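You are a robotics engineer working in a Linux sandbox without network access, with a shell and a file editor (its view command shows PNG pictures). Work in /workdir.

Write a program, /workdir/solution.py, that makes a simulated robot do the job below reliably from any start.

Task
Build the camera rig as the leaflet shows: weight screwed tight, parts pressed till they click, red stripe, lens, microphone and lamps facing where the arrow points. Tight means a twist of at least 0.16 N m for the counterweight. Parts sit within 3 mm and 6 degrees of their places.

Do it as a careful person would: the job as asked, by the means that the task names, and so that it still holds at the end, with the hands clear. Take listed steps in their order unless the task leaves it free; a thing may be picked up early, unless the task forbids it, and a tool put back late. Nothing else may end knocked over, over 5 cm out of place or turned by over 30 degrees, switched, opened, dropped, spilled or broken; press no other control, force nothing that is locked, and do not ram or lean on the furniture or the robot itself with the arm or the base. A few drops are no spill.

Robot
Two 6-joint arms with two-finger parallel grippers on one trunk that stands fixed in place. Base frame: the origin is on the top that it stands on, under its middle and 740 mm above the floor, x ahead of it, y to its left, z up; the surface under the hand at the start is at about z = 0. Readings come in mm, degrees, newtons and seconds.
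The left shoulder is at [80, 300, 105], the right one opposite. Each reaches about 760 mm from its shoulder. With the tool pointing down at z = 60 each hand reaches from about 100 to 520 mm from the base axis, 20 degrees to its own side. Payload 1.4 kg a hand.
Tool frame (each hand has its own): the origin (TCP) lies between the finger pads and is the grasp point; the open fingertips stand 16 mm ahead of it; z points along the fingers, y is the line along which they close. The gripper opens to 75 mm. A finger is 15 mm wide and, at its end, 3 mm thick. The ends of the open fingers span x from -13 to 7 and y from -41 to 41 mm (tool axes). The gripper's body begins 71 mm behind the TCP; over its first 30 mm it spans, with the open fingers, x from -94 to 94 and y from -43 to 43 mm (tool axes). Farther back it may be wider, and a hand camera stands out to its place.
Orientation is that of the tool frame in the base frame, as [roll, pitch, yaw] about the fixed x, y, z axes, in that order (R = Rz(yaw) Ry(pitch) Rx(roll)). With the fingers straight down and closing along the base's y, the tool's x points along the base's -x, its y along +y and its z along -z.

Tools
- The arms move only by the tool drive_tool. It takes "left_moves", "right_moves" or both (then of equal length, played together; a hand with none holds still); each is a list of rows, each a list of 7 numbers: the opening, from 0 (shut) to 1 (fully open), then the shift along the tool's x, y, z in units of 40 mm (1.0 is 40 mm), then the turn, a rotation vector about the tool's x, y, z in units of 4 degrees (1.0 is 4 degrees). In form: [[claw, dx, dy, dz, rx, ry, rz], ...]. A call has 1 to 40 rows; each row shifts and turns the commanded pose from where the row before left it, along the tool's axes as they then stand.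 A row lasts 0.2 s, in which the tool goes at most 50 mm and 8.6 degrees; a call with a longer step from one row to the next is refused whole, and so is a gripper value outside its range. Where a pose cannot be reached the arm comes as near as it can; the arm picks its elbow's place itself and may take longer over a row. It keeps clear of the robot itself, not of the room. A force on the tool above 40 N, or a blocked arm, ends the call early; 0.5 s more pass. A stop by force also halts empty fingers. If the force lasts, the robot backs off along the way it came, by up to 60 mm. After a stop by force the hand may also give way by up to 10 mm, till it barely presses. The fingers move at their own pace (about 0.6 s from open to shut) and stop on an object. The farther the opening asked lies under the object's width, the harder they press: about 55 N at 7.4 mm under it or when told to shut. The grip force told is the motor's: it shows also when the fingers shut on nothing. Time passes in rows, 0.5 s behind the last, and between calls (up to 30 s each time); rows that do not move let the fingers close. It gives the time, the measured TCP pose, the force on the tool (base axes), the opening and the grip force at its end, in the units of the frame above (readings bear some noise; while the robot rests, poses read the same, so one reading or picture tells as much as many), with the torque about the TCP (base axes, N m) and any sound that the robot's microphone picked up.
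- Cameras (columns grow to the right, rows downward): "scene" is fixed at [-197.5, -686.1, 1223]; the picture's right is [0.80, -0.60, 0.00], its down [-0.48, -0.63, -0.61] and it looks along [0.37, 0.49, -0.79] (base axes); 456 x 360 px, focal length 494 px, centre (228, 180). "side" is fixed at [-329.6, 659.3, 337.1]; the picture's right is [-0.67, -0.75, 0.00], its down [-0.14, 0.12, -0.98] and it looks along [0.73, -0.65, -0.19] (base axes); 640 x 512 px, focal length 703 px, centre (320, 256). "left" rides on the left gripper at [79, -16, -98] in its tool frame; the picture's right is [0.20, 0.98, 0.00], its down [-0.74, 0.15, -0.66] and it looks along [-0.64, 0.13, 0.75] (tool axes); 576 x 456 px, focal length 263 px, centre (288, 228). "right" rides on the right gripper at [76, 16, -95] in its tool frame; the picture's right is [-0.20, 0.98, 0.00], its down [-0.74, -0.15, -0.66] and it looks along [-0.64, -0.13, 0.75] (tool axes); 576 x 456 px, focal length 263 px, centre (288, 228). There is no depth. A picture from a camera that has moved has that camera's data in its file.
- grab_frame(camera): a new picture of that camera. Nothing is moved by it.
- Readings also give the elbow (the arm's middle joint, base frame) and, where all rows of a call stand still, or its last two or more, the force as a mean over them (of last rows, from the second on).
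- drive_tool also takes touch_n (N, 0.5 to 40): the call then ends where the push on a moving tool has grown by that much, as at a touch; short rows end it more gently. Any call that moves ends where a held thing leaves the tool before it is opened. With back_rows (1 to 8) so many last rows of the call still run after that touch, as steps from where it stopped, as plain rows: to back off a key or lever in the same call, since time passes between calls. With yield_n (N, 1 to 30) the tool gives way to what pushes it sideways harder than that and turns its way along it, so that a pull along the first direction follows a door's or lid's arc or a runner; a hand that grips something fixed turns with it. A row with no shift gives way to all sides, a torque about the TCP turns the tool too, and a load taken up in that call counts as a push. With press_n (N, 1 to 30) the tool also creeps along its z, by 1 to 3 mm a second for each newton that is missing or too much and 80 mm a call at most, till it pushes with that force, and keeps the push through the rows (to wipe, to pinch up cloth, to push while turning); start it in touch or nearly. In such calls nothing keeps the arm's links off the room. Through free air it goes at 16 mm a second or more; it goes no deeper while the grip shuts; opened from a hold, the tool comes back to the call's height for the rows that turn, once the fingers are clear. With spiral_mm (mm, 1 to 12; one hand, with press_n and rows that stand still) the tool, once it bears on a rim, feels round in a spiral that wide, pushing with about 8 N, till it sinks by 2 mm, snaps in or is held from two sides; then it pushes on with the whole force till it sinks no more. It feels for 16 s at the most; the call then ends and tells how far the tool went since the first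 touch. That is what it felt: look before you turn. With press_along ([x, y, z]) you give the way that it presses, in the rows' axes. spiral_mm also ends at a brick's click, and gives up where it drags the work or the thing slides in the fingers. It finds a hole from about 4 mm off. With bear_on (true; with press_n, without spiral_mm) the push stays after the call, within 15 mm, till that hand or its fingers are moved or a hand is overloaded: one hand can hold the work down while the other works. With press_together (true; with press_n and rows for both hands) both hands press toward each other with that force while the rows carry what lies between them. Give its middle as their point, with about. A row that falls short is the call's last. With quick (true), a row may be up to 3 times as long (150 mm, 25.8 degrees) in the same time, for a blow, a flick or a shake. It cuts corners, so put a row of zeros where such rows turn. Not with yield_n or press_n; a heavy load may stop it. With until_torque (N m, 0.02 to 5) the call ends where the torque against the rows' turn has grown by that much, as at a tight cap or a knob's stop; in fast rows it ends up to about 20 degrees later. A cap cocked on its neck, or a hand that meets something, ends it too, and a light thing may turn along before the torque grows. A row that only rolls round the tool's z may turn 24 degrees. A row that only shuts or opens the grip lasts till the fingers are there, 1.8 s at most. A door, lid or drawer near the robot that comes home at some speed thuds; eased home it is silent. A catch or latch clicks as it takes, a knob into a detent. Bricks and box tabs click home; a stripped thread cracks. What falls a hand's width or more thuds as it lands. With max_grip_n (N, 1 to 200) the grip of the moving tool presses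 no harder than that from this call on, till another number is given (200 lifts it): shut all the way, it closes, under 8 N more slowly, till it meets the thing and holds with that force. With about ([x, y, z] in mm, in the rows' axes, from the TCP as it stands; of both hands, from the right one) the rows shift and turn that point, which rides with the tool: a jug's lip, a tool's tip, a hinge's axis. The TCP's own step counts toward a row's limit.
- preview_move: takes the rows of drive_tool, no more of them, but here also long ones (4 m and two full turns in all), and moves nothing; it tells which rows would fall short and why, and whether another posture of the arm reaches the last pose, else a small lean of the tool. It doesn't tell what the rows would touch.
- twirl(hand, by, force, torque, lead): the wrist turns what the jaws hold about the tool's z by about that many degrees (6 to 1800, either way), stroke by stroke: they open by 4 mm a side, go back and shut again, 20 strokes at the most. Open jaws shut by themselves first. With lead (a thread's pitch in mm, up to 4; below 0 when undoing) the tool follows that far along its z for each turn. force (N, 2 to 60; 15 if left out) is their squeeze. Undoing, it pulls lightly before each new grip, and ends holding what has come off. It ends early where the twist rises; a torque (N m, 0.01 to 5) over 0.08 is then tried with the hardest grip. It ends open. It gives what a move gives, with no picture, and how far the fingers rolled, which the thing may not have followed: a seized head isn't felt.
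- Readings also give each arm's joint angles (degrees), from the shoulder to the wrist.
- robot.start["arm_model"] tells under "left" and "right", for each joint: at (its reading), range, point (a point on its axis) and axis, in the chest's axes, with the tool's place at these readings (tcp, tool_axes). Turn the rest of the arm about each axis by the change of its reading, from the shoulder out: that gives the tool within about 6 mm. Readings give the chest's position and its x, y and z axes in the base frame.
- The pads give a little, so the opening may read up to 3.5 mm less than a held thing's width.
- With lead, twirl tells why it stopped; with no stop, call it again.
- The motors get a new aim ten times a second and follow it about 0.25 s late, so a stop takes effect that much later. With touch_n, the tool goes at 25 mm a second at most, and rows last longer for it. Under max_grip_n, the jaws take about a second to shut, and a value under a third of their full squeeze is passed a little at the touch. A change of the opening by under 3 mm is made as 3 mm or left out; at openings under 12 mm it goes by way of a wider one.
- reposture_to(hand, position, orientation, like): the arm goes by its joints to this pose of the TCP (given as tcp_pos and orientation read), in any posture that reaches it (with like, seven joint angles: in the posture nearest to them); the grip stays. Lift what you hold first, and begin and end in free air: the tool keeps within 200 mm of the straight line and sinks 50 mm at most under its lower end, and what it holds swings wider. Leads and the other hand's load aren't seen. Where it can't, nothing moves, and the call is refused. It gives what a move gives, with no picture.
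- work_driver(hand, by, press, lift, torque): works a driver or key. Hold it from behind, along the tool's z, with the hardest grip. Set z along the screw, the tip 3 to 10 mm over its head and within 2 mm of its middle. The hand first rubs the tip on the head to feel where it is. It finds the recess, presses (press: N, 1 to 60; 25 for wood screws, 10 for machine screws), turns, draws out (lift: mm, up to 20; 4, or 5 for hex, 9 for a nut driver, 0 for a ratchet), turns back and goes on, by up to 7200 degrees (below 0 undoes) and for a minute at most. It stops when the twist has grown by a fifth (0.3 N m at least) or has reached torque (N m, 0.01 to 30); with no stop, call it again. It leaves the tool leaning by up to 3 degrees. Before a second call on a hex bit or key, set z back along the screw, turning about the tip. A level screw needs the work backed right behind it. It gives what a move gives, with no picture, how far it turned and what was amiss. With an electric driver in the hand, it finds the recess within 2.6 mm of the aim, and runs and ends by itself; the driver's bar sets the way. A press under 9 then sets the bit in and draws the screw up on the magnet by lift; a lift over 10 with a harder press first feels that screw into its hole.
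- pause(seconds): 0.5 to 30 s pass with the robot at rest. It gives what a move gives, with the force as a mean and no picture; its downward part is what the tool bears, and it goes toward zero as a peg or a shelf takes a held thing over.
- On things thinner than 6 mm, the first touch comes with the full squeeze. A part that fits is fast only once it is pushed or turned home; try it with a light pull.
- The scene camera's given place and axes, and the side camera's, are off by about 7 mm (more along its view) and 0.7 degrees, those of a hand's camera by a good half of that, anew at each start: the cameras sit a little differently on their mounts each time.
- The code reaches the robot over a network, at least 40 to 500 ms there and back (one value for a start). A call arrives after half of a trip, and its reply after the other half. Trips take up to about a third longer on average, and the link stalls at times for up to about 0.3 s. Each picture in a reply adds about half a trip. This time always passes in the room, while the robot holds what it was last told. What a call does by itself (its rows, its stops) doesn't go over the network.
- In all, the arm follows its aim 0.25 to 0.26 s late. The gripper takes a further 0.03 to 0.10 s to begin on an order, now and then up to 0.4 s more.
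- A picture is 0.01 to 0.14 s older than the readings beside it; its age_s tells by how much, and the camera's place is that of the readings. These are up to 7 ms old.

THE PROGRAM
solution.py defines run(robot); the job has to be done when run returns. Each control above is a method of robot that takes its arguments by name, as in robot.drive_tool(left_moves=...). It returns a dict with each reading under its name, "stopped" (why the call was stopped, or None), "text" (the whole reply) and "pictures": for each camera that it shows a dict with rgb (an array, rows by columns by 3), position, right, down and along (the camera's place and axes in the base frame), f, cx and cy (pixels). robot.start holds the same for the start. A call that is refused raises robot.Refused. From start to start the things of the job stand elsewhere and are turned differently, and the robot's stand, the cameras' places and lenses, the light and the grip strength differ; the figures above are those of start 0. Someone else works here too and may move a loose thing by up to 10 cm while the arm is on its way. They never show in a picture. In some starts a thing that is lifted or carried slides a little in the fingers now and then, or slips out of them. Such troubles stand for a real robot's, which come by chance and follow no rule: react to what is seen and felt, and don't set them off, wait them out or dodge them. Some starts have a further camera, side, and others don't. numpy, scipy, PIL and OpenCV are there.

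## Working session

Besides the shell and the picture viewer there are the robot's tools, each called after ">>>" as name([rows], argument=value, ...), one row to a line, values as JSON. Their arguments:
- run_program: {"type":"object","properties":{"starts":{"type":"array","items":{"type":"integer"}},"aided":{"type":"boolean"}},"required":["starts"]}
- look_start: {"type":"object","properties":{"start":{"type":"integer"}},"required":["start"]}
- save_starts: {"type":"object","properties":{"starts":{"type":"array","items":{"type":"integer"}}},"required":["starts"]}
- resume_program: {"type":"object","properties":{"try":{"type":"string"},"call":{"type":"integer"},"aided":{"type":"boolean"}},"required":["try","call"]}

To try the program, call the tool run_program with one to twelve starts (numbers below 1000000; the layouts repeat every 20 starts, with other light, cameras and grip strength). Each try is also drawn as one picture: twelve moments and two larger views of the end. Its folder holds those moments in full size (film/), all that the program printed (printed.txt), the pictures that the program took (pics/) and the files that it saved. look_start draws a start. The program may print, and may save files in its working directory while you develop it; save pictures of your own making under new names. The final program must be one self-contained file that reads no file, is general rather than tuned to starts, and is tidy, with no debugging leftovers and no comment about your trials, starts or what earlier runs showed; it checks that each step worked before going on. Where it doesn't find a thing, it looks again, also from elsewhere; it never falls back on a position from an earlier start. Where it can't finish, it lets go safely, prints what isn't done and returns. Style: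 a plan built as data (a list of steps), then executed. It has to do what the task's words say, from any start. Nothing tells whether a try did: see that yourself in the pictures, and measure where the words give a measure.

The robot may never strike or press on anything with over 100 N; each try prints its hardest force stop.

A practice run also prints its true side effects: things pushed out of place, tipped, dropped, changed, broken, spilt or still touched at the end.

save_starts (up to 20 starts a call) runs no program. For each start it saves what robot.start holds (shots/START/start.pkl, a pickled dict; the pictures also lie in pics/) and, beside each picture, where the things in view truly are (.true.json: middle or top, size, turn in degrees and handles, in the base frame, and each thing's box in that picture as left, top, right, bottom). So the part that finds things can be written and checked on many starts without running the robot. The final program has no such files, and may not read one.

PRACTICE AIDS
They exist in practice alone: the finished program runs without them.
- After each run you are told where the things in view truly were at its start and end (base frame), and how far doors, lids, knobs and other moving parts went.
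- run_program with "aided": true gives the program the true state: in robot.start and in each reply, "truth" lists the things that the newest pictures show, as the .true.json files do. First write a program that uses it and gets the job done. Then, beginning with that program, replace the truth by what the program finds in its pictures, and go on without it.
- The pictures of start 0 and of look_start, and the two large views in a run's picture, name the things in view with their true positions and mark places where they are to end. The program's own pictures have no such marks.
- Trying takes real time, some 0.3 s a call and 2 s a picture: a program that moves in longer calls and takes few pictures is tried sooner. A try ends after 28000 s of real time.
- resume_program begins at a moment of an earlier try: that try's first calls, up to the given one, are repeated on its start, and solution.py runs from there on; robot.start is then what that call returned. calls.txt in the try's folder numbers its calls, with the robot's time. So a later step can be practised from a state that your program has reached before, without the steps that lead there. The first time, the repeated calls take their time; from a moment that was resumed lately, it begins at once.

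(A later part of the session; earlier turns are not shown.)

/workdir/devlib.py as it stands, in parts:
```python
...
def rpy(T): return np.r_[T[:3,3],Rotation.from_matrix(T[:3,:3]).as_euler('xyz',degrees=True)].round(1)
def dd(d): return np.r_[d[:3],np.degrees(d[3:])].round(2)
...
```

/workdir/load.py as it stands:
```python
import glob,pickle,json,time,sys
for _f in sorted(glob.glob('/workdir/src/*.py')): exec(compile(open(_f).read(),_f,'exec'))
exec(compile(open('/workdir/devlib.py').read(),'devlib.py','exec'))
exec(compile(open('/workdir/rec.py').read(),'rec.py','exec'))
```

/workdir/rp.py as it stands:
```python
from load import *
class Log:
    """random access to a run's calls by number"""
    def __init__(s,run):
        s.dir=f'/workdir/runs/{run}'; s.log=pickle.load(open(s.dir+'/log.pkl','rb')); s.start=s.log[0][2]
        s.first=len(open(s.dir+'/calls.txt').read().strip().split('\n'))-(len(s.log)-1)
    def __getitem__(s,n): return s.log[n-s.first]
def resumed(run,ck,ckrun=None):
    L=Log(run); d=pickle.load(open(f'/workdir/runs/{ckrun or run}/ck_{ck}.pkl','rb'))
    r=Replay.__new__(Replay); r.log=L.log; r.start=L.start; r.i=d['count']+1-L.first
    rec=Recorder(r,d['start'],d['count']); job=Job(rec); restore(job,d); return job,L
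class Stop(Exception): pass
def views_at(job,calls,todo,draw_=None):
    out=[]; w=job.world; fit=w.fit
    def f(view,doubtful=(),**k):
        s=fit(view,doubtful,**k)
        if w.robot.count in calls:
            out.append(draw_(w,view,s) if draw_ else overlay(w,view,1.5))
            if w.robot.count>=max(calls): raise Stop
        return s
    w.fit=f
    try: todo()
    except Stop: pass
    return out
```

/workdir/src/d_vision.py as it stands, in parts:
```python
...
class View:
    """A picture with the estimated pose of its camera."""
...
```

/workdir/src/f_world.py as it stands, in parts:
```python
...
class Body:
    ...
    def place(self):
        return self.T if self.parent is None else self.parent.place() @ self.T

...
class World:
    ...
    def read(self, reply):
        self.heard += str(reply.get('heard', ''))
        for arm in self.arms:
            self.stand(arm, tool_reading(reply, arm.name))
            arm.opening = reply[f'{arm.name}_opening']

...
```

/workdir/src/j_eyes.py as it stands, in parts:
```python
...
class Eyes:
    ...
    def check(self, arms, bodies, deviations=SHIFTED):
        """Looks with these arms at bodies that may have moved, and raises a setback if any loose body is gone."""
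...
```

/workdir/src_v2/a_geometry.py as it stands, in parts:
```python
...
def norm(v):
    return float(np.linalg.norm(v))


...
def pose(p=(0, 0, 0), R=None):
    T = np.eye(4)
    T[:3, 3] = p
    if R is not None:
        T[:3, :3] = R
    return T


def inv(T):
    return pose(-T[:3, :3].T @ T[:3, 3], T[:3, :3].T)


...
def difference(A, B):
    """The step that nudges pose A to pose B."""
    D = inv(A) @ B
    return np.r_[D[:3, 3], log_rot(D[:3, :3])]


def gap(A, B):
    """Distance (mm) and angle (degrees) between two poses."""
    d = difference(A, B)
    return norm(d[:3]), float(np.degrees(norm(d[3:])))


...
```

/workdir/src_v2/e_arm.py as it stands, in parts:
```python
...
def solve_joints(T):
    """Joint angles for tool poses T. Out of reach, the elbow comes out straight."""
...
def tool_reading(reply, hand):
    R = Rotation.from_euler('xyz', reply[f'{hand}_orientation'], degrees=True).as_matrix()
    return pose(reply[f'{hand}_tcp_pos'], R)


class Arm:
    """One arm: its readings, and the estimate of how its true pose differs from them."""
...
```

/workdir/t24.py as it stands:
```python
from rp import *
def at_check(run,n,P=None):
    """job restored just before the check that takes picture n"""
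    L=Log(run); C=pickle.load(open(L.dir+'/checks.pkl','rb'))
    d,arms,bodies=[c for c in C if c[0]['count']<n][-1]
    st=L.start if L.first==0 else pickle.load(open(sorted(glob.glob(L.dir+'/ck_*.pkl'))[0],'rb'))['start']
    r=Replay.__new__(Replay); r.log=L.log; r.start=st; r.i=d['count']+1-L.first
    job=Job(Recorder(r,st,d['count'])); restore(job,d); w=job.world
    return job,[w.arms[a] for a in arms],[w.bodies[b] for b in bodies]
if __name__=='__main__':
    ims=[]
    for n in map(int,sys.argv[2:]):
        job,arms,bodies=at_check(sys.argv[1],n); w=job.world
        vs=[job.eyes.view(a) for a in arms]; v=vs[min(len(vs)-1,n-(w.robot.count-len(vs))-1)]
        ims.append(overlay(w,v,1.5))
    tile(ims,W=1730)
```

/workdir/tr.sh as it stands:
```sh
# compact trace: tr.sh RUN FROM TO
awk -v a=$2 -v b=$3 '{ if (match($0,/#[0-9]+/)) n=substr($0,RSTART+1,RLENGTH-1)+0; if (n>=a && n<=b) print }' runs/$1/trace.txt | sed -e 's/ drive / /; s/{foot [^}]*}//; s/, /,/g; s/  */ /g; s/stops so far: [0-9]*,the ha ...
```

```bash
cd /workdir && cat > t31.py <<'EOF'
from t24 import *
job,arms,bodies=at_check('015_start2',382); w=job.world; L=Log('015_start2'); arm=arms[0]; cam=bodies[0]; rail=job.fitted['cross rail']
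for n in range(379,391):
    name,k,r=L[n]
    print(n,name,r.get('left_tcp_pos'),r.get('left_orientation'),r.get('clock'),[(t['centre'],t['yaw'],t['tilt']) for t in r['truth'] if t['name']=='camera'], np.array(k.get('left_moves',[[0]*7])).sum(0)[1:]*[40,40,40,4,4,4])
    if name=='grab_frame' and k['camera']=='left': print('    pic',rpy(View(r['pictures']['left']).T@inv(arm.given_mount)))
def st(s): print(s,'cam',rpy(cam.place()),'rel seat',dd(difference(rail.place()@pose((0,0,16.1)),cam.place())),'tool',rpy(arm.place()),'read',rpy(arm.reading))
st('before')
job.eyes.check(arms,bodies); st('after')
for n in range(384,391): w.read(L[n][2]); st(n)
EOF
python3 t31.py
```

```text
379 grab_frame None None None [([286.0, -51.0, 210.0], -91.0, 3)] [0 0 0 0 0 0]
380 drive_tool [268.5, -60.9, 195.8] [172.8, -36.9, 5.0] 871.1 [([288.0, -55.0, 193.0], -90.0, 1)] [-9.59  1.91 14.54 -1.11  1.12 -1.21]
381 drive_tool [267.7, -58.8, 195.1] [172.8, -36.7, 5.0] 871.9 [([287.0, -53.0, 193.0], -90.0, 1)] [-1.71 -2.94 -0.79  0.16 -0.32  0.09]
382 grab_frame None None None [([287.0, -53.0, 193.0], -90.0, 1)] [0 0 0 0 0 0]
    pic [266.6 -56.1 195.  172.8 -36.6   5. ]
383 grab_frame None None None [([287.0, -53.0, 193.0], -90.0, 1)] [0 0 0 0 0 0]
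384 drive_tool [267.7, -59.8, 193.9] [172.9, -36.7, 4.9] 874.8 [([287.0, -53.0, 192.0], -90.0, 1)] [-1.15  1.94  1.36  0.1  -0.09 -0.11]
385 drive_tool [267.3, -59.0, 193.9] [172.9, -36.6, 5.0] 875.6 [([287.0, -53.0, 191.0], -90.0, 1)] [-0.66 -0.98 -0.27  0.   -0.1  -0.1 ]
386 drive_tool [267.4, -59.0, 193.7] [172.9, -36.6, 5.0] 876.5 [([287.0, -53.0, 191.0], -90.0, 1)] [-0.5  -0.5  -0.08 -0.03 -0.04 -0.05]
387 drive_tool [266.1, -58.6, 192.6] [173.0, -36.6, 4.9] 877.3 [([286.0, -52.0, 190.0], -90.0, 1)] [-0.48 -0.48 -0.21 -0.03 -0.04 -0.05]
388 drive_tool [267.5, -57.9, 190.6] [172.3, -37.6, 5.8] 879.2 [([285.0, -52.0, 189.0], -90.0, 1)] [-5.01 -0.72  6.52  0.   -0.   -0.  ]
389 drive_tool [268.0, -58.1, 190.8] [172.3, -37.6, 5.8] 880.0 [([286.0, -52.0, 189.0], -90.0, 1)] [ 1.24  0.19 -1.56 -0.    0.    0.  ]
390 drive_tool [261.7, -61.5, 176.9] [170.6, -44.4, 8.3] 897.9 [([283.0, -54.0, 180.0], -89.0, 7)] [0. 0. 0. 0. 0. 0.]
before cam [306.5 -55.1 156.4   0.3  -0.3 -90.6] rel seat [ 0.87  1.2  12.46  0.12 -0.19  0.  ] tool [265.2 -62.4 194.  175.4 -38.1   2.2] read [267.7 -58.8 195.1 172.8 -36.7   5. ]
after cam [305.4 -52.2 156.    0.2  -0.1 -90.7] rel seat [-1.98  0.14 12.09  0.1  -0.01 -0.14] tool [264.2 -59.6 193.7 175.4 -38.1   2.1] read [266.6 -56.1 195.  172.8 -36.6   5. ]
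384 cam [306.5 -55.8 154.9   0.2   0.1 -90.7] rel seat [ 1.6   1.3  10.96  0.17  0.11 -0.12] tool [265.2 -63.3 192.5 175.6 -38.1   2. ] read [267.7 -59.8 193.9 172.9 -36.7   4.9]
385 cam [306.1 -55.  154.9   0.2   0.1 -90.6] rel seat [ 0.74  0.83 10.92  0.07  0.09 -0.02] tool [264.8 -62.5 192.5 175.6 -38.1   2.2] read [267.3 -59.  193.9 172.9 -36.6   5. ]
386 cam [306.2 -54.9 154.7   0.2   0.1 -90.6] rel seat [ 0.73  0.93 10.72  0.07  0.09 -0.02] tool [265.  -62.5 192.3 175.6 -38.1   2.2] read [267.4 -59.  193.7 172.9 -36.6   5. ]
387 cam [304.9 -54.5 153.6   0.1   0.1 -90.6] rel seat [ 0.31 -0.36  9.65  0.07  0.17 -0.07] tool [263.7 -62.1 191.3 175.7 -38.1   2.1] read [266.1 -58.6 192.6 173.  -36.6   4.9]
388 cam [307.  -53.8 152.4   1.2  -0.3 -90.2] rel seat [-0.46  1.7   8.46  1.13 -0.3   0.38] tool [265.1 -61.4 189.4 175.  -39.1   2.9] read [267.5 -57.9 190.6 172.3 -37.6   5.8]
389 cam [307.4 -54.  152.6   1.2  -0.3 -90.2] rel seat [-0.26  2.2   8.66  1.12 -0.3   0.38] tool [265.6 -61.5 189.6 175.  -39.1   2.9] read [268.  -58.1 190.8 172.3 -37.6   5.8]
390 cam [305.3 -56.7 144.3   8.2  -0.9 -89. ] rel seat [ 2.49  0.06  0.36  8.1  -0.76  1.57] tool [259.4 -64.9 176.  173.6 -46.    5. ] read [261.7 -61.5 176.9 170.6 -44.4   8.3]
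```

```bash
cd /workdir && cat > t32.py <<'EOF'
from rp import *
L=Log(sys.argv[1]); A={h:Arm(h,L.start) for h in('left','right')}
last=L.start; out=[]
for n in range(1,len(L.log)):
    name,k,r=L[n]
    if name=='grab_frame':
        h=k['camera']; p=r['pictures'][h]; T=View(p).T@inv(A[h].given_mount); d=dd(difference(tool_reading(last,h),T))
        nxt=next((L[m] for m in range(n,len(L.log)) if L[m][0]!='grab_frame'),None)
        s=''
        if nxt and h+'_moves' not in nxt[1]: s='next %s'%dd(difference(tool_reading(last,h),tool_reading(nxt[2],h)))
        dq=solve_joints(inv(A[h].given_base)@T)-solve_joints(inv(A[h].given_base)@tool_reading(last,h))
        out.append(norm(d[:3]))
        if norm(d[:3])>1.2: print(n,h[0],d,'dq',dq.round(2),s,p.get('age_s'))
    else: last=r
print(len(out),np.percentile(out,[25,50,75,90,97]))
print({k:v for k,v in p.items() if k!='rgb'}, r['text'][:400])
EOF
python3 t32.py 015_start2 | cut -c1-200; python3 t32.py 015_start1 | tail -12 | cut -c1-200
```

```text
6 l [-0.31 -1.13 -1.39  0.01 -0.01 -0.02] dq [ 0.08  0.11 -0.53  0.46  0.04  0.05]  0.035
8 l [-0.27 -2.67 -1.5   0.04 -0.04 -0.03] dq [ 0.11 -0.67  0.95 -0.23  0.11  0.04]  0.035
10 l [-0.35 -2.78 -0.71 -0.02 -0.05 -0.05] dq [ 0.09 -0.62  0.55  0.04  0.09  0.04]  0.042
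12 l [-0.44 -2.91 -0.7  -0.03 -0.05  0.15] dq [-0.   -0.7   0.56  0.12  0.05  0.16]  0.029
14 l [ 0.62 -1.66 -0.92 -0.02  0.04 -0.08] dq [ 0.23 -0.34  0.31  0.1   0.07  0.14]  0.022
20 l [-1.57 -0.9   0.2  -0.05 -0.02  0.02] dq [ 0.15  0.4  -0.51  0.15  0.01  0.16]  0.02
27 r [-2.6  -0.98 -0.31  0.01 -0.09  0.1 ] dq [ 0.42  0.01 -0.18  0.16  0.22  0.37]  0.043
29 r [-2.42 -0.93 -0.91 -0.05 -0.15  0.05] dq [ 0.65  0.19 -0.32  0.38  0.15  0.68]  0.016
31 r [-2.47 -1.02 -1.2  -0.02 -0.17  0.  ] dq [ 0.65  0.25 -0.23  0.48  0.07  0.79]  0.033
33 r [-1.88 -0.14 -0.77 -0.12 -0.14  0.03] dq [ 0.25  0.09 -0.44  0.39 -0.02  0.21]  0.04
35 r [-0.79  0.18 -1.13 -0.12  0.   -0.  ] dq [ 0.14  0.06 -0.36  0.38  0.04  0.09]  0.023
39 r [-0.83 -2.15 -0.63  0.03 -0.05  0.01] dq [-0.34 -0.33  0.31  0.02 -0.07 -0.3 ]  0.027
44 l [-0.06 -0.28 -1.34 -0.05  0.03 -0.02] dq [ 0.12  0.04 -0.35  0.47  0.05  0.17]  0.023
46 l [-0.16 -2.67 -1.2   0.08 -0.08 -0.09] dq [ 0.12 -0.6   0.88 -0.18  0.15 -0.  ]  0.027
48 l [-0.64 -2.76 -1.16 -0.   -0.04 -0.03] dq [ 0.11 -0.61  0.45  0.16  0.09  0.07]  0.027
50 l [-1.02 -2.56 -0.66  0.08 -0.11 -0.04] dq [-0.11 -0.48  0.4   0.28  0.03 -0.24]  0.034
52 l [ 0.74 -1.   -1.7  -0.07  0.03 -0.01] dq [ 0.42 -0.19 -0.    0.33  0.16  0.39]  0.031
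56 l [-1.76 -0.88 -0.39 -0.07 -0.01  0.02] dq [ 0.22  0.41 -0.65  0.32  0.04  0.23]  0.045
63 r [-2.71 -1.09 -0.74 -0.01 -0.04  0.07] dq [ 0.48  0.01 -0.17  0.21  0.34  0.37]  0.021
65 r [-2.44 -0.53 -0.96 -0.09 -0.13  0.1 ] dq [ 0.64  0.1  -0.1   0.45  0.15  0.84]  0.034
67 r [-2.33  0.4  -0.49 -0.02 -0.06  0.01] dq [ 0.43 -0.14 -0.1   0.12  0.13  0.42]  0.041
71 r [-0.35 -1.6  -0.74  0.03 -0.04  0.05] dq [-0.25 -0.22  0.14  0.09 -0.02 -0.19]  0.019
74 r [-1.59  0.51 -0.13 -0.03 -0.07  0.07] dq [ 0.37  0.07 -0.16  0.   -0.02  0.44]  0.047
79 r [-1.55  0.81 -0.12 -0.04 -0.08  0.07] dq [ 0.4  -0.   -0.11  0.02 -0.03  0.47]  0.021
88 l [-0.15 -2.26 -1.38  0.06 -0.11 -0.1 ] dq [ 0.12 -0.54  0.72 -0.09  0.2  -0.01]  0.045
90 l [-0.54 -2.62 -0.97 -0.03 -0.11 -0.03] dq [ 0.09 -0.58  0.42  0.15  0.15  0.05]  0.032
92 l [-0.37 -2.59 -0.59  0.01 -0.06  0.  ] dq [-0.13 -0.53  0.48  0.18  0.02 -0.18]  0.019
94 l [ 0.65 -1.73 -0.83  0.05 -0.04 -0.03] dq [ 0.3  -0.27  0.24  0.23  0.15  0.3 ]  0.022
96 l [ 0.96 -1.47 -0.08  0.03 -0.07 -0.08] dq [ 0.36 -0.26  0.25  0.04  0.2   0.26]  0.02
98 l [-1.25 -0.46 -0.23 -0.02  0.    0.05] dq [ 0.13  0.28 -0.44  0.18  0.04  0.16]  0.047
100 l [ 0.4  -2.04 -1.53  0.06 -0.04 -0.01] dq [-0.15 -0.58  0.82 -0.25 -0.02 -0.12]  0.021
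107 r [-0.91  0.91  0.32 -0.12 -0.07  0.04] dq [ 0.03  0.16 -0.22 -0.11 -0.04  0.16]  0.023
109 r [-2.58 -0.64 -0.76 -0.05 -0.09  0.08] dq [ 0.46 -0.01 -0.14  0.24  0.3   0.37]  0.03
111 r [-2.41 -0.59 -0.8   0.02 -0.14  0.05] dq [ 0.56  0.12 -0.27  0.23  0.12  0.56]  0.034
113 r [-2.02 -0.97 -0.85 -0.01 -0.07  0.01] dq [ 0.52  0.26 -0.14  0.36  0.12  0.69]  0.044
115 r [-1.84  0.22 -0.99 -0.04 -0.04  0.12] dq [ 0.32 -0.1  -0.19  0.26  0.11  0.4 ]  0.038
119 r [-0.46 -1.55 -0.47  0.01 -0.08  0.  ] dq [-0.21 -0.27  0.21  0.    0.02 -0.2 ]  0.042
121 r [-0.76 -1.77 -0.35  0.03  0.03  0.02] dq [-0.24 -0.36  0.17  0.14 -0.05 -0.22]  0.019
126 r [-1.28  0.94 -0.53 -0.06 -0.02  0.05] dq [ 0.35 -0.02 -0.17  0.16  0.    0.39]  0.031
131 r [-1.32  0.54  0.09 -0.1  -0.07 -0.01] dq [ 0.26  0.1  -0.13  0.02 -0.08  0.25]  0.028
135 l [-0.22 -2.11 -1.49  0.28 -0.14  0.01] dq [ 0.1  -0.51  0.24  0.41  0.39  0.15] next [-0.12 -0.81 -0.04  0.28 -0.13  0.05] 0.038
138 l [ 0.09 -1.33 -1.34  0.01 -0.   -0.06] dq [ 0.06 -0.47  0.25  0.26  0.06 -0.  ] next [ 0.09 -0.02  0.04  0.    0.    0.  ] 0.015
146 l [ 0.07 -1.3  -1.46  0.11 -0.01 -0.03] dq [ 0.12 -0.42  0.16  0.42  0.19  0.13]  0.023
149 r [-3.16 -0.26 -0.32 -0.04 -0.07 -0.09] dq [ 0.42 -0.13  0.11  0.08 -0.06  0.34]  0.018
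244 r [-0.75 -2.03 -0.29 -0.04 -0.03  0.06] dq [-0.04 -0.57  0.77 -0.24  0.04  0.02]  0.046
246 r [-1.84  0.55  0.03 -0.02 -0.05  0.07] dq [ 0.18  0.21 -0.46  0.17  0.03  0.24]  0.047
251 r [-1.89  0.52 -0.11 -0.07 -0.07  0.02] dq [ 0.14  0.21 -0.51  0.24 -0.03  0.16]  0.034
255 l [-0.01 -2.14 -1.53  0.15 -0.05 -0.03] dq [ 0.19 -0.39  0.2   0.59  0.2   0.39] next [-0.16 -0.05  0.04  0.08 -0.02  0.05] 0.027
258 l [ 0.04 -1.96 -1.55  0.06 -0.03 -0.06] dq [ 0.19 -0.43  0.25  0.45  0.15  0.26] next [-0.1   0.14  0.03  0.    0.    0.  ] 0.024
277 r [-0.6  -0.03 -1.45 -0.1  -0.1   0.04] dq [ 0.04 -0.14 -0.18  0.18  0.02  0.02] next [-0.12  0.   -0.39  0.35 -0.3   0.09] 0.037
278 l [ 0.12 -2.05 -1.61 -0.01 -0.03 -0.09] dq [ 0.19 -0.51  0.36  0.31  0.12  0.14]  0.029
281 r [-2.03  0.58 -0.48 -0.16 -0.04 -0.12] dq [ 0.18  0.11 -0.5   0.44 -0.06  0.01]  0.038
287 r [-1.94  0.54 -0.02 -0.03 -0.04  0.08] dq [ 0.2   0.04 -0.26  0.14  0.    0.29]  0.035
291 r [-2.05  0.55  0.   -0.02 -0.05  0.06] dq [ 0.29  0.13 -0.35  0.08  0.05  0.37]  0.027
295 r [-2.05  0.29 -0.21 -0.07 -0.1   0.03] dq [ 0.21  0.17 -0.44  0.17 -0.04  0.25]  0.044
324 r [-2.4   0.52  0.06 -0.1  -0.05  0.02] dq [ 0.32  0.22 -0.5   0.19  0.03  0.31] next [-0.32 -0.23 -0.13 -0.06 -0.01 -0.08] 0.034
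329 r [-1.81  0.57  0.11 -0.1  -0.11  0.05] dq [ 0.21  0.08 -0.29  0.09 -0.05  0.27] next [ 0.14  0.01  0.01 -0.1  -0.   -0.  ] 0.03
335 r [-2.07  0.96  0.11 -0.08 -0.04  0.03] dq [ 0.32 -0.01 -0.28  0.12  0.08  0.34]  0.022
336 l [ 0.46 -0.84 -0.91  0.03 -0.01  0.01] dq [-0.19  0.2  -0.23  0.34 -0.03 -0.36] next [ 0.34 -0.11 -0.04 -0.01 -0.02  0.04] 0.014
339 r [-1.94  0.6  -0.04 -0.05 -0.11  0.06] dq [ 0.22 -0.02 -0.24  0.07  0.    0.33]  0.029
359 r [-2.14  0.56  0.09 -0.03 -0.03  0.08] dq [ 0.32 -0.01 -0.3   0.05  0.09  0.46]  0.037
363 l [-1.21 -0.22 -1.07 -0.06  0.02 -0.06] dq [ 0.22  0.31 -0.38  0.23 -0.11  0.19]  0.014
369 l [-1.22 -0.64 -0.8  -0.04  0.02 -0.07] dq [ 0.19  0.34 -0.36  0.14 -0.07  0.14]  0.021
373 l [-0.94 -2.7  -0.42  0.05 -0.09 -0.  ] dq [-0.03 -0.67  0.91 -0.15  0.07 -0.06] next [0.09 0.1  0.05 0.   0.   0.  ] 0.039
378 l [-0.71 -2.98 -0.7   0.02 -0.09 -0.02] dq [-0.04 -0.68  0.83 -0.08  0.07 -0.09]  0.02
382 l [-0.71 -2.71 -0.8  -0.06 -0.08  0.02] dq [-0.05 -0.69  0.85 -0.17  0.08 -0.02]  0.027
432 l [-0.98 -3.03 -0.66  0.05 -0.04  0.02] dq [-0.12 -0.63  0.87 -0.07  0.01 -0.17] next [-0.13 -0.11  0.01  0.    0.    0.  ] 0.029
436 l [-1.06 -2.81 -0.31 -0.01 -0.07 -0.03] dq [-0.06 -0.68  0.98 -0.25  0.06 -0.11]  0.027
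440 l [-0.96 -3.18 -0.29  0.02 -0.07  0.01] dq [-0.05 -0.72  1.03 -0.25  0.05 -0.07]  0.03
444 l [-0.55 -2.64 -0.73 -0.04 -0.08 -0.05] dq [-0.04 -0.65  0.8  -0.15  0.08 -0.08]  0.024
498 l [-0.49 -2.73 -0.86 -0.04 -0.04 -0.01] dq [-0.07 -0.67  0.83 -0.15  0.03 -0.08] next [-0.04  0.21 -0.13 -0.1  -0.   -0.  ] 0.036
502 l [-0.42 -2.58 -0.61  0.04 -0.03 -0.04] dq [-0.04 -0.57  0.72 -0.07  0.02 -0.11]  0.023
506 l [-0.47 -2.9  -0.51  0.05 -0.11  0.01] dq [ 0.   -0.62  0.77 -0.07  0.09 -0.03]  0.017
510 l [-0.88 -2.7  -0.82 -0.02 -0.08 -0.02] dq [-0.09 -0.65  0.82 -0.12  0.06 -0.13]  0.034
515 l [-0.52 -2.61 -0.55  0.02 -0.12  0.01] dq [-0.01 -0.58  0.71 -0.07  0.11 -0.03]  0.028
570 l [-0.85 -2.56 -0.75  0.01 -0.04  0.01] dq [-0.12 -0.57  0.76 -0.08  0.01 -0.16] next [ 0.03  0.13 -0.35  0.    0.    0.  ] 0.04
574 l [-0.72 -2.79 -0.7  -0.04 -0.05 -0.02] dq [-0.07 -0.71  0.94 -0.22  0.05 -0.08]  0.031
578 l [-0.85 -2.9  -0.73  0.05 -0.1  -0.03] dq [-0.07 -0.62  0.77 -0.03  0.07 -0.16]  0.041
582 l [-0.47 -2.78 -0.75 -0.05 -0.09 -0.03] dq [-0.02 -0.7   0.85 -0.18  0.1  -0.03]  0.028
641 l [-1.34 -2.6  -0.22 -0.08 -0.09  0.05] dq [-0.1  -0.66  1.03 -0.37  0.08 -0.03] next [-0.17  0.19 -0.12 -0.1   0.    0.  ] 0.027
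645 l [-0.71 -2.8  -0.79  0.02 -0.09  0.01] dq [-0.07 -0.65  0.8  -0.06  0.07 -0.09]  0.028
650 l [-0.55 -2.59 -0.83  0.05 -0.05 -0.01] dq [-0.06 -0.56  0.66  0.01  0.02 -0.12]  0.032
693 l [-0.61 -2.82 -0.52 -0.01 -0.09 -0.02] dq [-0.02 -0.66  0.87 -0.19  0.09 -0.06] next [-0.01  0.1   0.01  0.    0.    0.  ] 0.024
697 l [-1.01 -2.34 -0.82 -0.02 -0.09 -0.08] dq [ 0.02 -0.63  0.77 -0.12  0.09 -0.06]  0.038
701 l [-0.82 -2.64 -0.61 -0.01 -0.08  0.01] dq [ 0.08 -0.72  0.95 -0.21  0.08  0.08]  0.035
705 l [-0.67 -2.59 -0.55  0.05 -0.13 -0.01] dq [ 0.11 -0.6   0.78 -0.08  0.11  0.1 ]  0.032
726 l [-0.8  -2.57 -0.57  0.04 -0.12 -0.02] dq [ 0.1  -0.59  0.76 -0.08  0.13  0.08] next [-0.21 -0.03  0.07  0.    0.    0.  ] 0.025
731 l [-1.24 -0.81  0.36 -0.05 -0.   -0.03] dq [ 0.2   0.16 -0.32  0.04  0.01  0.19]  0.019
735 l [-1.98 -1.41 -0.63 -0.05 -0.07 -0.05] dq [ 0.28  0.35 -0.67  0.4  -0.07  0.24]  0.027
742 l [ 0.79 -1.22 -0.84 -0.01 -0.05 -0.03] dq [ 0.04 -0.41  0.49 -0.11  0.04 -0.  ]  0.038
744 l [ 0.85 -1.54 -0.49  0.06 -0.03  0.01] dq [ 0.02 -0.41  0.23  0.22  0.06  0.04]  0.032
751 l [ 1.06 -1.78 -0.71  0.08 -0.05  0.  ] dq [ 0.1  -0.46  0.22  0.31  0.1   0.12]  0.026
756 r [-2.21  0.89  0.02 -0.08 -0.09  0.06] dq [ 0.16  0.11 -0.45  0.25  0.01  0.19]  0.045
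762 r [-1.9   0.49  0.19 -0.05 -0.04  0.05] dq [ 0.11  0.16 -0.5   0.29  0.01  0.14]  0.042
766 l [-0.22 -1.89 -1.93  0.04 -0.07 -0.09] dq [ 0.46 -0.17  0.05  0.95  0.32  0.82] next [-0.16  0.15  0.02  0.    0.    0.  ] 0.042
769 l [-0.16 -1.97 -1.89  0.03 -0.08 -0.08] dq [ 0.46 -0.19  0.1   0.92  0.33  0.83] next [0. 0. 0. 0. 0. 0.] 0.046
783 r [-0.78 -0.63 -0.85 -0.05 -0.05  0.03] dq [-0.02 -0.08 -0.18  0.15  0.01 -0.06] next [-0.13  0.    0.15  0.    0.    0.  ] 0.026
784 l [-0.17 -1.92 -1.92  0.04 -0.05 -0.11] dq [ 0.45 -0.17  0.05  0.96  0.3   0.81]  0.021
796 l [ 0.25 -0.31 -1.22 -0.03  0.01 -0.06] dq [-0.01 -0.1  -0.13  0.25 -0.02 -0.07] next [0.18 0.16 0.04 0.   0.   0.  ] 0.017
799 l [ 0.08 -0.46 -1.25 -0.03  0.02 -0.07] dq [-0.01 -0.04 -0.24  0.31 -0.02 -0.07] next [0. 0. 0. 0. 0. 0.] 0.021
814 l [ 0.12 -0.37 -1.26 -0.01  0.01 -0.07] dq [ 0.01 -0.08 -0.17  0.26  0.01 -0.06]  0.046
817 r [-1.26 -0.3  -1.16 -0.02  0.04  0.01] dq [-0.07 -0.15 -0.28  0.48 -0.07 -0.04]  0.028
822 r [-1.78 -0.01 -0.99  0.   -0.05  0.02] dq [-0.   -0.2  -0.25  0.39 -0.01  0.04]  0.025
826 r [-0.98 -0.44 -1.3   0.01 -0.    0.06] dq [ 0.07  0.01 -0.39  0.47  0.04  0.17] next [0.17 0.   0.1  0.   0.   0.  ] 0.017
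827 l [-0.34 -0.79 -1.4   0.04 -0.   -0.05] dq [ 0.24  0.08 -0.38  0.78  0.11  0.49]  0.022
831 r [-1.12 -0.3  -1.17 -0.09 -0.06  0.02] dq [ 0.05 -0.07 -0.24  0.19  0.01 -0.06]  0.041
832 l [-0.04 -0.8  -1.81  0.02 -0.01  0.  ] dq [ 0.34  0.06 -0.38  0.98  0.15  0.74] next [-0.24  0.01 -0.28 -0.02 -0.02  0.12] 0.026
834 r [-0.95 -0.55 -1.35 -0.03 -0.05  0.04] dq [ 0.07 -0.11 -0.19  0.3   0.06  0.08]  0.045
835 l [ 0.05 -0.81 -1.56  0.05  0.01 -0.1 ] dq [ 0.3   0.07 -0.33  0.9   0.15  0.59] next [0. 0. 0. 0. 0. 0.] 0.043
846 r [-1.   -0.31 -0.95 -0.03  0.04  0.01] dq [ 0.02  0.04 -0.4   0.37 -0.05  0.02] next [ 0.   0.1 -0.   0.   0.   0. ] 0.02
847 l [ 0.05 -0.78 -1.66  0.05 -0.   -0.09] dq [ 0.33  0.07 -0.34  0.94  0.16  0.65]  0.025
850 r [-0.59 -0.5  -1.11  0.03 -0.03  0.09] dq [-0.17 -0.06 -0.24  0.29 -0.09 -0.03]  0.021
860 l [-0.26 -2.   -1.25  0.04 -0.07 -0.09] dq [ 0.09 -0.47  0.52  0.02  0.15 -0.  ] next [ 0.07 -0.06  0.04  0.    0.    0.  ] 0.021
863 l [-0.28 -1.98 -1.16  0.05 -0.07 -0.1 ] dq [ 0.08 -0.45  0.5   0.03  0.14 -0.01] next [ 0.07 -0.06  0.04  0.    0.    0.  ] 0.018
893 l [-0.34 -1.9  -1.23  0.06 -0.09 -0.07] dq [ 0.1  -0.43  0.47  0.06  0.19  0.03] next [0. 0. 0. 0. 0. 0.] 0.034
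900 l [-0.36 -2.24 -1.71  0.04 -0.12 -0.01] dq [ 0.12 -0.63  0.83 -0.13  0.21  0.06]  0.036
902 l [-0.2  -2.67 -0.89 -0.02 -0.08  0.03] dq [ 0.08 -0.6   0.45  0.12  0.12  0.11]  0.03
904 l [ 0.35 -1.51 -0.95 -0.01 -0.07 -0.11] dq [ 0.28 -0.27  0.2   0.19  0.18  0.18]  0.033
908 l [-1.7  -0.81 -0.22 -0.07  0.05 -0.18] dq [ 0.21  0.43 -0.65  0.32  0.09  0.02]  0.028
911 l [ 0.53 -2.   -1.19  0.01 -0.03 -0.05] dq [-0.22 -0.35  0.54 -0.1  -0.1  -0.26]  0.045
921 r [-2.59 -1.2  -0.43 -0.04 -0.06  0.05] dq [ 0.45  0.02 -0.2   0.23  0.32  0.32]  0.026
923 r [-2.53 -1.06 -0.95 -0.01 -0.09 -0.01] dq [ 0.77  0.17 -0.18  0.36  0.31  0.74]  0.043
925 r [-2.28  0.24 -0.61 -0.05 -0.08  0.1 ] dq [ 0.42 -0.17 -0.03  0.18  0.16  0.46]  0.023
929 r [-0.31 -1.45 -0.67 -0.03 -0.03  0.04] dq [-0.18 -0.32  0.29 -0.02 -0.05 -0.13]  0.027
936 r [-1.02 -1.88 -0.21  0.05  0.   -0.03] dq [-0.39 -0.23  0.14  0.13  0.02 -0.43]  0.036
943 r [-1.09 -2.01 -0.15  0.03 -0.02 -0.01] dq [-0.41 -0.3   0.21  0.1   0.03 -0.42]  0.043
947 r [-1.99  0.59 -0.26 -0.07 -0.05  0.08] dq [ 0.39 -0.07  0.    0.14 -0.04  0.47]  0.034
948 l [ 0.03 -0.41 -1.33  0.09  0.01 -0.04] dq [-0.1  -0.24  0.21  0.03  0.   -0.09] next [-0.27 -0.02 -0.13  0.    0.    0.  ] 0.04
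950 r [-1.89  0.74 -0.56 -0.03 -0.12 -0.01] dq [ 0.32 -0.17  0.02  0.18 -0.12  0.32]  0.028
967 r [-1.48  0.56 -0.46 -0.   -0.1   0.03] dq [ 0.28 -0.1   0.    0.12 -0.1   0.31] next [ 0.13 -0.3  -0.19  0.1   0.    0.  ] 0.017
973 l [ 0.28 -0.67 -1.33 -0.02 -0.03 -0.05] dq [ 0.06 -0.1  -0.19  0.31  0.01 -0.01]  0.031
975 l [-0.16 -2.76 -1.11  0.06 -0.08 -0.04] dq [ 0.16 -0.63  0.91 -0.2   0.17  0.06]  0.015
977 l [-0.33 -2.42 -1.15  0.07 -0.05 -0.02] dq [ 0.02 -0.47  0.3   0.25  0.04 -0.02]  0.045
979 l [ 0.2  -2.54 -0.37  0.06 -0.06  0.04] dq [-0.01 -0.51  0.47  0.11  0.06 -0.  ]  0.019
981 l [ 0.09 -1.44 -1.3   0.01 -0.06 -0.05] dq [ 0.26 -0.25  0.1   0.29  0.18  0.22]  0.019
985 l [-2.04 -1.53 -0.28  0.   -0.08  0.02] dq [ 0.19  0.48 -0.78  0.24  0.01  0.2 ]  0.02
988 l [ 1.14 -1.42 -0.56  0.12  0.   -0.02] dq [-0.14 -0.53  1.03 -0.5   0.02 -0.13]  0.027
998 r [-1.93 -0.5  -0.85  0.06 -0.08  0.09] dq [ 0.3  -0.11  0.05  0.06  0.14  0.27]  0.035
1000 r [-2.39 -0.24 -0.67 -0.11 -0.04  0.02] dq [ 0.38 -0.07 -0.32  0.32  0.17  0.35]  0.038
1004 r [-0.65 -1.71 -0.48 -0.04 -0.09 -0.01] dq [-0.24 -0.35  0.36 -0.09 -0.02 -0.23]  0.019
1009 r [-0.87 -1.93 -0.25 -0.02 -0.04  0.02] dq [-0.3  -0.36  0.28  0.04  0.03 -0.28]  0.025
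1010 l [-0.25 -0.57 -1.3   0.01 -0.01 -0.03] dq [-0.14 -0.16  0.03  0.17 -0.12 -0.11] next [ 0.13 -0.05 -0.03 -0.1  -0.    0.  ] 0.017
1014 r [-1.18 -1.65 -0.2  -0.   -0.02  0.07] dq [-0.34 -0.29  0.22  0.04  0.01 -0.27]  0.042
1015 l [-0.17 -0.51 -1.17  0.01 -0.   -0.05] dq [-0.13 -0.14  0.03  0.15 -0.1  -0.12] next [0.09 0.01 0.04 0.   0.   0.  ] 0.041
1028 r [-1.12 -1.76 -0.4  -0.06 -0.02  0.04] dq [-0.34 -0.35  0.22  0.04 -0.   -0.31] next [-0.35  0.48 -0.28 -0.1  -0.    0.  ] 0.033
1038 r [-1.01 -0.37 -0.67 -0.02 -0.02  0.02] dq [-0.09  0.11 -0.31  0.19 -0.08 -0.05]  0.019
1043 l [ 0.3  -0.73 -1.29 -0.05 -0.06 -0.11] dq [-0.08 -0.26  0.51 -0.33 -0.07 -0.12] next [ 0.72  0.6   0.19 -0.1  -0.   -0.  ] 0.026
1046 l [-0.01 -1.52 -1.43  0.08 -0.03 -0.09] dq [-0.16 -0.25  0.46 -0.16 -0.07 -0.16] next [ 0.06 -0.07  0.04  0.    0.    0.  ] 0.036
1065 r [-0.16 -0.3  -1.17 -0.03 -0.04  0.08] dq [-0.2  -0.15 -0.14  0.28 -0.18 -0.07]  0.033
1071 r [-0.69 -0.09 -1.02 -0.01 -0.01  0.02] dq [-0.05 -0.06 -0.25  0.3  -0.05 -0.01]  0.017
1074 r [-0.69 -0.13 -0.99 -0.03 -0.    0.04] dq [-0.01  0.15 -0.48  0.32 -0.03  0.02]  0.044
1075 l [-0.38 -1.84 -1.33  0.02 -0.04 -0.16] dq [ 0.11 -0.44  0.47  0.04  0.13 -0.06] next [ 0.06 -0.07  0.04 -0.06  0.02 -0.12] 0.02
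1079 r [-0.35 -0.33 -1.18  0.04 -0.01  0.06] dq [ 0.06  0.07 -0.39  0.35  0.07  0.12]  0.015
1080 l [-0.45 -1.78 -1.37  0.09 -0.07 -0.04] dq [ 0.13 -0.4   0.38  0.2   0.19  0.14] next [ 0.04 -0.04  0.13  0.06 -0.07  0.04] 0.044
1099 r [-0.77 -0.3  -1.04  0.01 -0.01  0.04] dq [-0.03  0.16 -0.51  0.33 -0.    0.01] next [ 0.53 -0.47 -0.19  0.03  0.1  -0.08] 0.041
1104 l [ 0.07 -1.84 -1.5   0.11  0.04 -0.06] dq [ 0.03 -0.3   0.05  0.36  0.12  0.05] next [-0.12 -0.43  0.25  0.09  0.02  0.04] 0.025
1108 r [-0.88 -0.34 -1.11  0.02  0.01  0.03] dq [-0.03  0.18 -0.56  0.39 -0.01  0.01]  0.029
1109 l [ 0.18 -1.43 -1.74  0.02  0.01 -0.09] dq [ 0.1  -0.33  0.11  0.31  0.09  0.02] next [0. 0. 0. 0. 0. 0.] 0.022
1113 r [-0.75 -0.53 -1.05  0.02 -0.04  0.03] dq [-0.05  0.08 -0.41  0.27  0.   -0.03]  0.02
1114 l [ 0.18 -1.44 -1.74  0.03  0.01 -0.09] dq [ 0.1  -0.32  0.11  0.31  0.1   0.02] next [0. 0. 0. 0. 0. 0.] 0.035
1118 r [-0.44 -0.05 -1.19  0.   -0.08  0.02] dq [ 0.11  0.06 -0.35  0.27  0.1   0.09] next [ 0.5  -0.07 -0.05  0.03 -0.   -0.07] 0.034
1119 l [ 0.07 -1.37 -1.78  0.03  0.01 -0.09] dq [ 0.11 -0.29  0.05  0.35  0.11  0.03]  0.026
1124 l [ 0.07 -1.48 -1.64  0.01  0.02 -0.1 ] dq [ 0.07 -0.31  0.08  0.31  0.06 -0.  ] next [ 0.13  0.03 -0.05  0.    0.    0.  ] 0.02
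1129 l [ 0.06 -1.38 -1.52  0.02 -0.04 -0.07] dq [ 0.08 -0.34  0.18  0.15  0.1  -0.04] next [0.09 0.02 0.04 0.   0.   0.  ] 0.021
1133 r [-0.93 -0.22 -1.14  0.01 -0.01  0.05] dq [-0.01  0.19 -0.57  0.37  0.01  0.04]  0.032
1134 l [ 0.12 -1.36 -1.6   0.03 -0.04 -0.08] dq [ 0.09 -0.34  0.18  0.18  0.11 -0.03] next [0.07 0.12 0.03 0.   0.   0.  ] 0.038
1138 r [-1.17 -0.82 -0.53  0.07  0.09  0.08] dq [-0.27  0.27 -0.62  0.36 -0.14 -0.11] next [-0.28 -0.41  0.42  0.1   0.1  -0.01] 0.016
1139 l [ 0.13 -1.37 -1.58  0.04 -0.03 -0.09] dq [ 0.1  -0.33  0.17  0.2   0.12 -0.02]  0.038
1144 l [-0.36 -2.2  -1.45  0.05 -0.03 -0.09] dq [ 0.11 -0.5   0.55  0.09  0.14  0.05] next [-0.01 -0.14  0.04  0.1  -0.   -0.  ] 0.019
1147 l [-0.28 -2.13 -1.45 -0.05 -0.03 -0.09] dq [ 0.11 -0.57  0.69 -0.13  0.1  -0.06] next [0. 0. 0. 0. 0. 0.] 0.046
1166 r [-0.89 -0.11 -1.26  0.01  0.02  0.05] dq [-0.01  0.27 -0.7   0.46 -0.01  0.05] next [ 0.96 -0.02 -0.57 -0.07  0.3  -0.08] 0.027
1171 l [ 0.13 -1.49 -1.59 -0.03 -0.01 -0.08] dq [ 0.06 -0.37  0.18  0.2   0.02 -0.05] next [0.07 0.12 0.03 0.   0.   0.  ] 0.044
1175 r [-0.81 -0.54 -0.85  0.01 -0.01  0.06] dq [-0.1   0.1  -0.41  0.26 -0.05 -0.03]  0.019
1176 l [ 0.09 -1.61 -1.6  -0.01  0.01 -0.1 ] dq [ 0.05 -0.36  0.15  0.25  0.02 -0.05] next [0.09 0.02 0.04 0.   0.   0.  ] 0.041
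1181 l [ 0.04 -1.53 -1.51 -0.01  0.01 -0.1 ] dq [ 0.04 -0.32  0.11  0.26  0.02 -0.05] next [0. 0. 0. 0. 0. 0.] 0.021
1185 r [-0.51 -0.22 -1.13  0.    0.06  0.01] dq [-0.    0.18 -0.53  0.41 -0.03  0.03] next [ 1.2  -0.75 -0.49  0.17  0.29 -0.16] 0.023
1186 l [ 0.06 -1.44 -1.59  0.    0.01 -0.1 ] dq [ 0.07 -0.31  0.09  0.29  0.05 -0.02]  0.022
263 [1.04 1.74 2.38 2.84 3.02]
{'position': array([272.8,  92.3, 293.2]), 'right': array([ 0.91,  0.13, -0.39]), 'down': array([0.33, 0.34, 0.88]), 'along': array([ 0.24, -0.93,  0.27]), 'f': 263.3, 'cx': 288.0, 'cy': 228.0, 'age_s
left_tcp_pos: [236.6, 498.4, 234.0]
left_orientation: [-178.0, 31.2, -128.2]
left_contact_force: [-0.3, -0.1, -0.6]
left_moment: [0.02, 0.01, -0.06]
left_opening: 0.0
left_grip_force: 43.4
left_joint angles: [-49.0, -15.8, 0.0, 95.4, 69.1, 89.5, 2.4]
left_elbow: [26.0, 260.9, 359.0]
right_tcp_pos: [299.8, -190.0, 345.1]
right_orientation: [171.2, 40.2, 169.8]
right_contact_force: [-1
{'position': array([145.2, -23.8, 151.6]), 'right': array([-0.97,  0.22,  0.14]), 'down': array([0.22, 0.38, 0.9 ]), 'along': array([ 0.14,  0.9 , -0.42]), 'f': 263.3, 'cx': 288.0, 'cy': 228.0, 'age_s
left_tcp_pos: [215.3, 489.2, 225.7]
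left_orientation: [178.8, 25.8, -131.4]
left_contact_force: [0.1, 0.3, -0.3]
left_moment: [-0.01, 0.02, -0.04]
left_opening: 49.4
left_grip_force: 0.0
left_joint angles: [-50.0, -15.7, 0.0, 95.6, 74.2, 90.6, -1.3]
left_elbow: [27.0, 260.9, 359.0]
right_tcp_pos: [232.4, -505.9, 233.6]
right_orientation: [-178.9, 31.2, 133.3]
right_contact_force: [1.6
```

```bash
cd /workdir && cat > t32.py <<'EOF'
from rp import *
for run in sys.argv[1:]:
    L=Log(run); last=L.start; D={'left':[],'right':[]}
    for n in range(1,len(L.log)):
        name,k,r=L.log[n]
        if name=='grab_frame':
            h=k['camera']; p=r['pictures'][h]
            D[h].append((tool_reading(last,h),pose(p['position'],Rotation.from_matrix(np.array([p['right'],p['down'],p['along']]).T).as_matrix())))
        else: last=r
    for h,d in D.items():
        if len(d)<5: continue
        A=np.concatenate([np.c_[T[:3,:3],np.eye(3)] for T,C in d]); y=np.concatenate([C[:3,3]-T[:3,3] for T,C in d])
        x=np.linalg.lstsq(A,y,rcond=None)[0]; res=np.linalg.norm((A@x-y).reshape(-1,3),axis=1)
        M=inv(d[0][0])@d[0][1]; ang=[gap(inv(T)@C,M)[1] for T,C in d]
        print(run,h,len(d),'m',x[:3],'b',x[3:],'res',np.percentile(res,[50,90,100]),'ang',np.percentile(ang,[50,90,100]))
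EOF
python3 t32.py 015_start2 015_start1 007_start0 007_start3 013_start1; python3 - <<'EOF'
import json
print(open('/workdir/start0/pics/000_left.json').read()[:700])
EOF
```

```text
015_start2 left 126 m [ 78.64 -16.27 -97.93] b [-0.17  1.29 -0.12] res [0.29 0.47 0.92] ang [0.13 0.19 0.34]
015_start2 right 137 m [ 78.64  16.33 -97.94] b [-1.25  0.36  0.32] res [0.29 0.56 0.83] ang [0.06 0.1  0.27]
015_start1 left 29 m [ 78.96 -16.34 -97.64] b [-1.08  0.14 -0.11] res [0.28 0.48 0.86] ang [0.22 0.35 0.48]
015_start1 right 52 m [ 78.6   16.3  -97.77] b [-0.76 -1.03  0.39] res [0.28 0.52 0.85] ang [0.1  0.18 0.27]
007_start0 left 9 m [ 78.78 -16.27 -98.09] b [-0.89 -0.23 -0.26] res [0.32 0.49 0.52] ang [0.15 0.21 0.26]
007_start0 right 9 m [ 76.2   15.78 -95.29] b [-0.3  -1.05  0.09] res [0.26 0.37 0.46] ang [0.11 0.12 0.12]
007_start3 left 9 m [ 78.57 -16.36 -97.71] b [-1.47 -0.1   0.02] res [0.2  0.43 0.54] ang [0.09 0.25 0.28]
007_start3 right 9 m [ 78.68  16.41 -97.68] b [-0.58 -1.38  0.6 ] res [0.24 0.42 0.53] ang [0.09 0.14 0.23]
013_start1 left 17 m [ 79.03 -16.41 -97.64] b [-0.94  0.22 -0.02] res [0.29 0.85 0.98] ang [0.14 0.2  0.27]
013_start1 right 15 m [ 78.5   16.08 -97.69] b [-0.88 -1.06  0.38] res [0.24 0.35 0.4 ] ang [0.14 0.18 0.19]
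{"position": [319.2, 281.5, 217.5], "right": [-0.2054, 0.9786, -0.0044], "down": [0.7341, 0.157, 0.6606], "along": [0.6472, 0.1324, -0.7508], "f": 263.3, "cx": 288.0, "cy": 228.0, "age_s": 0.018}
```

```bash
cd /workdir && bash tr.sh 015_start2 864 893 190 | grep -v CHECKP | awk 'NR<9 || NR>22'; bash tr.sh 015_start2 1186 1196 260 | grep -v -e WORLD -e CHECK; grep WORLD runs/015_start2/trace.txt | sed 's/, /,/g; s/tub[^]]*]//g; s/leaf[^]]*]//' | sed -n '1,2p;4p' | cut -c1-520
```

```text
 #864 r 3 [301.4,-170.0,306.5] F [1.1,2.5,4.5] o 22.8  {filt 302 -169 267 y-89 t1} 
 #865 r 1 [302.1,-169.5,308.2] F [-1.1,-0.3,-2.7] o 22.8  {filt 303 -169 269 y-88 t1} 
 #866 r 1 [301.9,-169.3,307.9] F [-0.6,-1.0,-2.0] o 22.8  {filt 303 -169 269 y-89 t1} 
 #867 r 1 [301.9,-169.2,307.9] F [-0.5,-2.6,-2.0] o 22.8  {filt 303 -169 269 y-89 t1} 
 #868 r 1 [301.6,-170.2,308.1] F [-0.3,-0.6,-1.4] o 22.8  {filt 303 -169 269 y-89 t1} 
 #869 r 6 [301.4,-170.6,299.9] F [0.7,1.1,3.6] o 22.8  {filt 303 -170 261 y-89 t1} 
 ENTERED [0.8,-0.0,37.6,0.2,-0.2,-0.1] of 44.0
 #870 r 2 [301.0,-169.6,296.7] F [2.2,1.2,3.7] o 22.8  {filt 303 -170 257 y-89 t1} 
 #885 r 2 [301.0,-168.6,260.1] F [-3.0,-2.1,9.1] o 22.8  {filt 304 -169 222 y-89 t0} 
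 #886 r 2 [301.6,-169.0,258.9] F [-3.2,-2.3,7.9] o 22.8  {filt 304 -169 222 y-89 t0} 
 #887 r 2 [301.8,-168.5,257.1] F [-3.3,-0.3,11.7] o 22.8  {filt 304 -169 222 y-89 t1} 
 #888 r 4 [301.9,-169.5,260.9] F [-1.5,-0.9,0.1] o 22.8  {filt 304 -169 222 y-89 t0} 
 #889 r 1 [300.0,-169.6,259.7] F [-0.64,0.08,-0.09] o 30.9  {filt 304 -169 222 y-89 t0} 
 #890 r 4 [302.4,-169.1,279.8] F [-0.8,-1.0,-3.2] o 30.9  {filt 304 -169 222 y-89 t0} 
 #891 r 4 [302.3,-169.5,316.5] F [-1.0,-1.0,-4.7] o 30.9  {filt 304 -169 222 y-89 t0} 
 #892 look r boar:66/1.00 filt:59/0.78 came:38/0.82 lamp:106/1.00 micr:72/0.97
 #893 look l filt:25/1.00 came:51/0.61 lamp:34/0.96 micr:103/0.77
 #893 look r boar:66/1.00 filt:59/0.79 came:38/0.82 lamp:106/1.00 micr:72/0.96
 #893 look l filt:23/1.00 came:51/0.61 lamp:34/0.96 micr:103/0.77
 CHECK foot moved [0.1,0.0,-0.0,-0.0,-0.0,0.2] est [321.5,-53.4,27.3,-0.7,0.1,-87.7] true [323.0,-54.0,28.0] y -88.0 t 0
SETBACK #893 Setback('the first filter did not stay at its seat')
RECOVER #893 ['filter']
 #1186 look l boar:29/1.00 lamp:23/0.16 micr:87/0.76
 #1186 look r boar:88/0.98 filt:114/0.84 came:55/0.41 lamp:162/0.20 micr:88/0.22 | dfilt [-0.0,-0.0,-0.0,0.0,-0.0,0.0]
 #1186 look l boar:29/1.00 filt:47/0.88 lamp:23/0.15 micr:89/0.77 | dfilt [-0.1,0.7,-0.4,0.5,0.1,-0.0]
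 LEG line_up filter right grip 1 tilt 47 cost 4.2 last #1186
 #1187 l 25 [236.8,498.4,234.0] F [1.1,0.7,-0.4] o 0.0  {filt 292 -169 222 y-89 t10} 
 #1188 r 4 [292.5,-172.8,317.2] F [5.1,1.6,4.7] o 22.8 right hand out of reach,approached as far as the arm can: row 1 (row 1: joint 4 at its end (1 is at the shoulder); short by 10.0 mm and 0.0 degrees) |  {filt 294 -174 277 y-89 t4} 
 #1189 r 4 [292.6,-173.6,318.8] F [2.9,1.8,1.4] o 22.8 right hand out of reach,approached as far as the arm can: row 1 (row 1: joint 4 at its end (1 is at the shoulder); short by 10.0 mm and 0.0 degrees) |  {filt 294 -174 279 y-89 t4} 
 #1190 r 4 [292.4,-175.1,320.8] F [2.4,-0.6,0.4] o 22.8 right hand out of reach,approached as far as the arm can: row 1 (row 1: joint 4 at its end (1 is at the shoulder); short by 9.0 mm and 0.0 degrees) |  {filt 293 -175 281 y-89 t4} 
SETBACK #1190 Setback('the right arm did not get where it was sent')
RECOVER #1190 []
 #1191 r 37 [292.2,-175.9,322.8] F [0.3,-0.1,-4.9] o 22.8 right hand out of reach,approached as far as the arm can: row 1 (row 1: joint 4 at its end (1 is at the shoulder); short by 6.0 mm and 1.0 degrees) |  {filt 293 -176 283 y-89 t4} 
 #1192 r 37 [292.2,-176.2,324.4] F [0.3,-0.8,-3.6] o 22.8 right hand out of reach,approached as far as the arm can: row 1 (row 1: joint 4 at its end (1 is at the shoulder); short by 6.0 mm and 1.0 degrees) |  {filt 293 -176 285 y-89 t4} 
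 #1193 r 37 [292.1,-176.7,325.4] F [0.3,0.8,-0.2] o 22.8 right hand out of reach,approached as far as the arm can: row 1 (row 1: joint 4 at its end (1 is at the shoulder); short by 6.0 mm and 1.0 degrees) |  {filt 293 -176 285 y-89 t4} 
SETBACK #1193 Setback('the right arm did not get where it was sent')
RECOVER #1193 []
 #1194 r 37 [291.5,-177.0,327.9] F [1.8,2.3,2.4] o 22.8 right hand out of reach,approached as far as the arm can: row 1 (row 1: joint 4 at its end (1 is at the shoulder); short by 6.0 mm and 1.0 degrees) |  {filt 292 -176 288 y-89 t4} 
 #1195 r 37 [291.9,-176.6,329.1] F [0.8,0.2,-1.3] o 22.8 right hand out of reach,approached as far as the arm can: row 1 (row 1: joint 4 at its end (1 is at the shoulder); short by 5.0 mm and 1.0 degrees) |  {filt 292 -175 289 y-89 t5} 
 #1196 r 37 [290.8,-176.3,331.9] F [1.7,2.6,3.6] o 22.8 right hand out of reach,approached as far as the arm can: row 1 (row 1: joint 4 at its end (1 is at the shoulder); short by 5.0 mm and 1.0 degrees) |  {filt 291 -174 292 y-89 t5} 
SETBACK #1196 Setback('the right arm did not get where it was sent')
 LEG put_down filter right grip 1 tilt 47 cost 4.2 #1196
 LEG line_up filter right grip 1 tilt 47 cost 4.2 #1196
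WORLD foot[321,-55,27,0,0,-89] boar[356,-54,5,0,0,91] stan[304,-344,18,0,0,-89] filt[279,-345,49,0,0,-89] filt[329,-344,49,0,0,-89]      came[222,191,47,0,0,145] lamp[386,-347,58,0,0,-71] lamp[505,-304,58,0,0,-74] micr[467,251,33,0,0,26] weig[247,-235,26,0,0,134]
WORLD foot[321,-55,27,0,0,-89] boar[356,-54,5,0,0,91] stan[304,-345,18,0,0,-89] filt[279,-345,49,0,0,-89] filt[329,-345,49,0,0,-90]      rail[468,-52,24,0,0,-89] came[222,191,47,0,0,145] lamp[386,-347,58,0,0,-71] lamp[505,-304,58,0,0,-74] micr[467,250,33,0,0,26] weig[247,-234,26,0,0,134]
WORLD foot[322,-54,27,0,0,-88] boar[356,-54,5,0,0,91] stan[304,-345,18,0,0,-90] filt[279,-345,49,0,0,-90] filt?      rail[306,-54,142,0,0,-89] came[288,-54,181,0,0,-90] lamp[308,-169,192,0,0,-89] lamp[305,61,192,0,0,-91] micr[300,-54,232,0,0,-90] weig[384,-51,43,0,0,-88]
```

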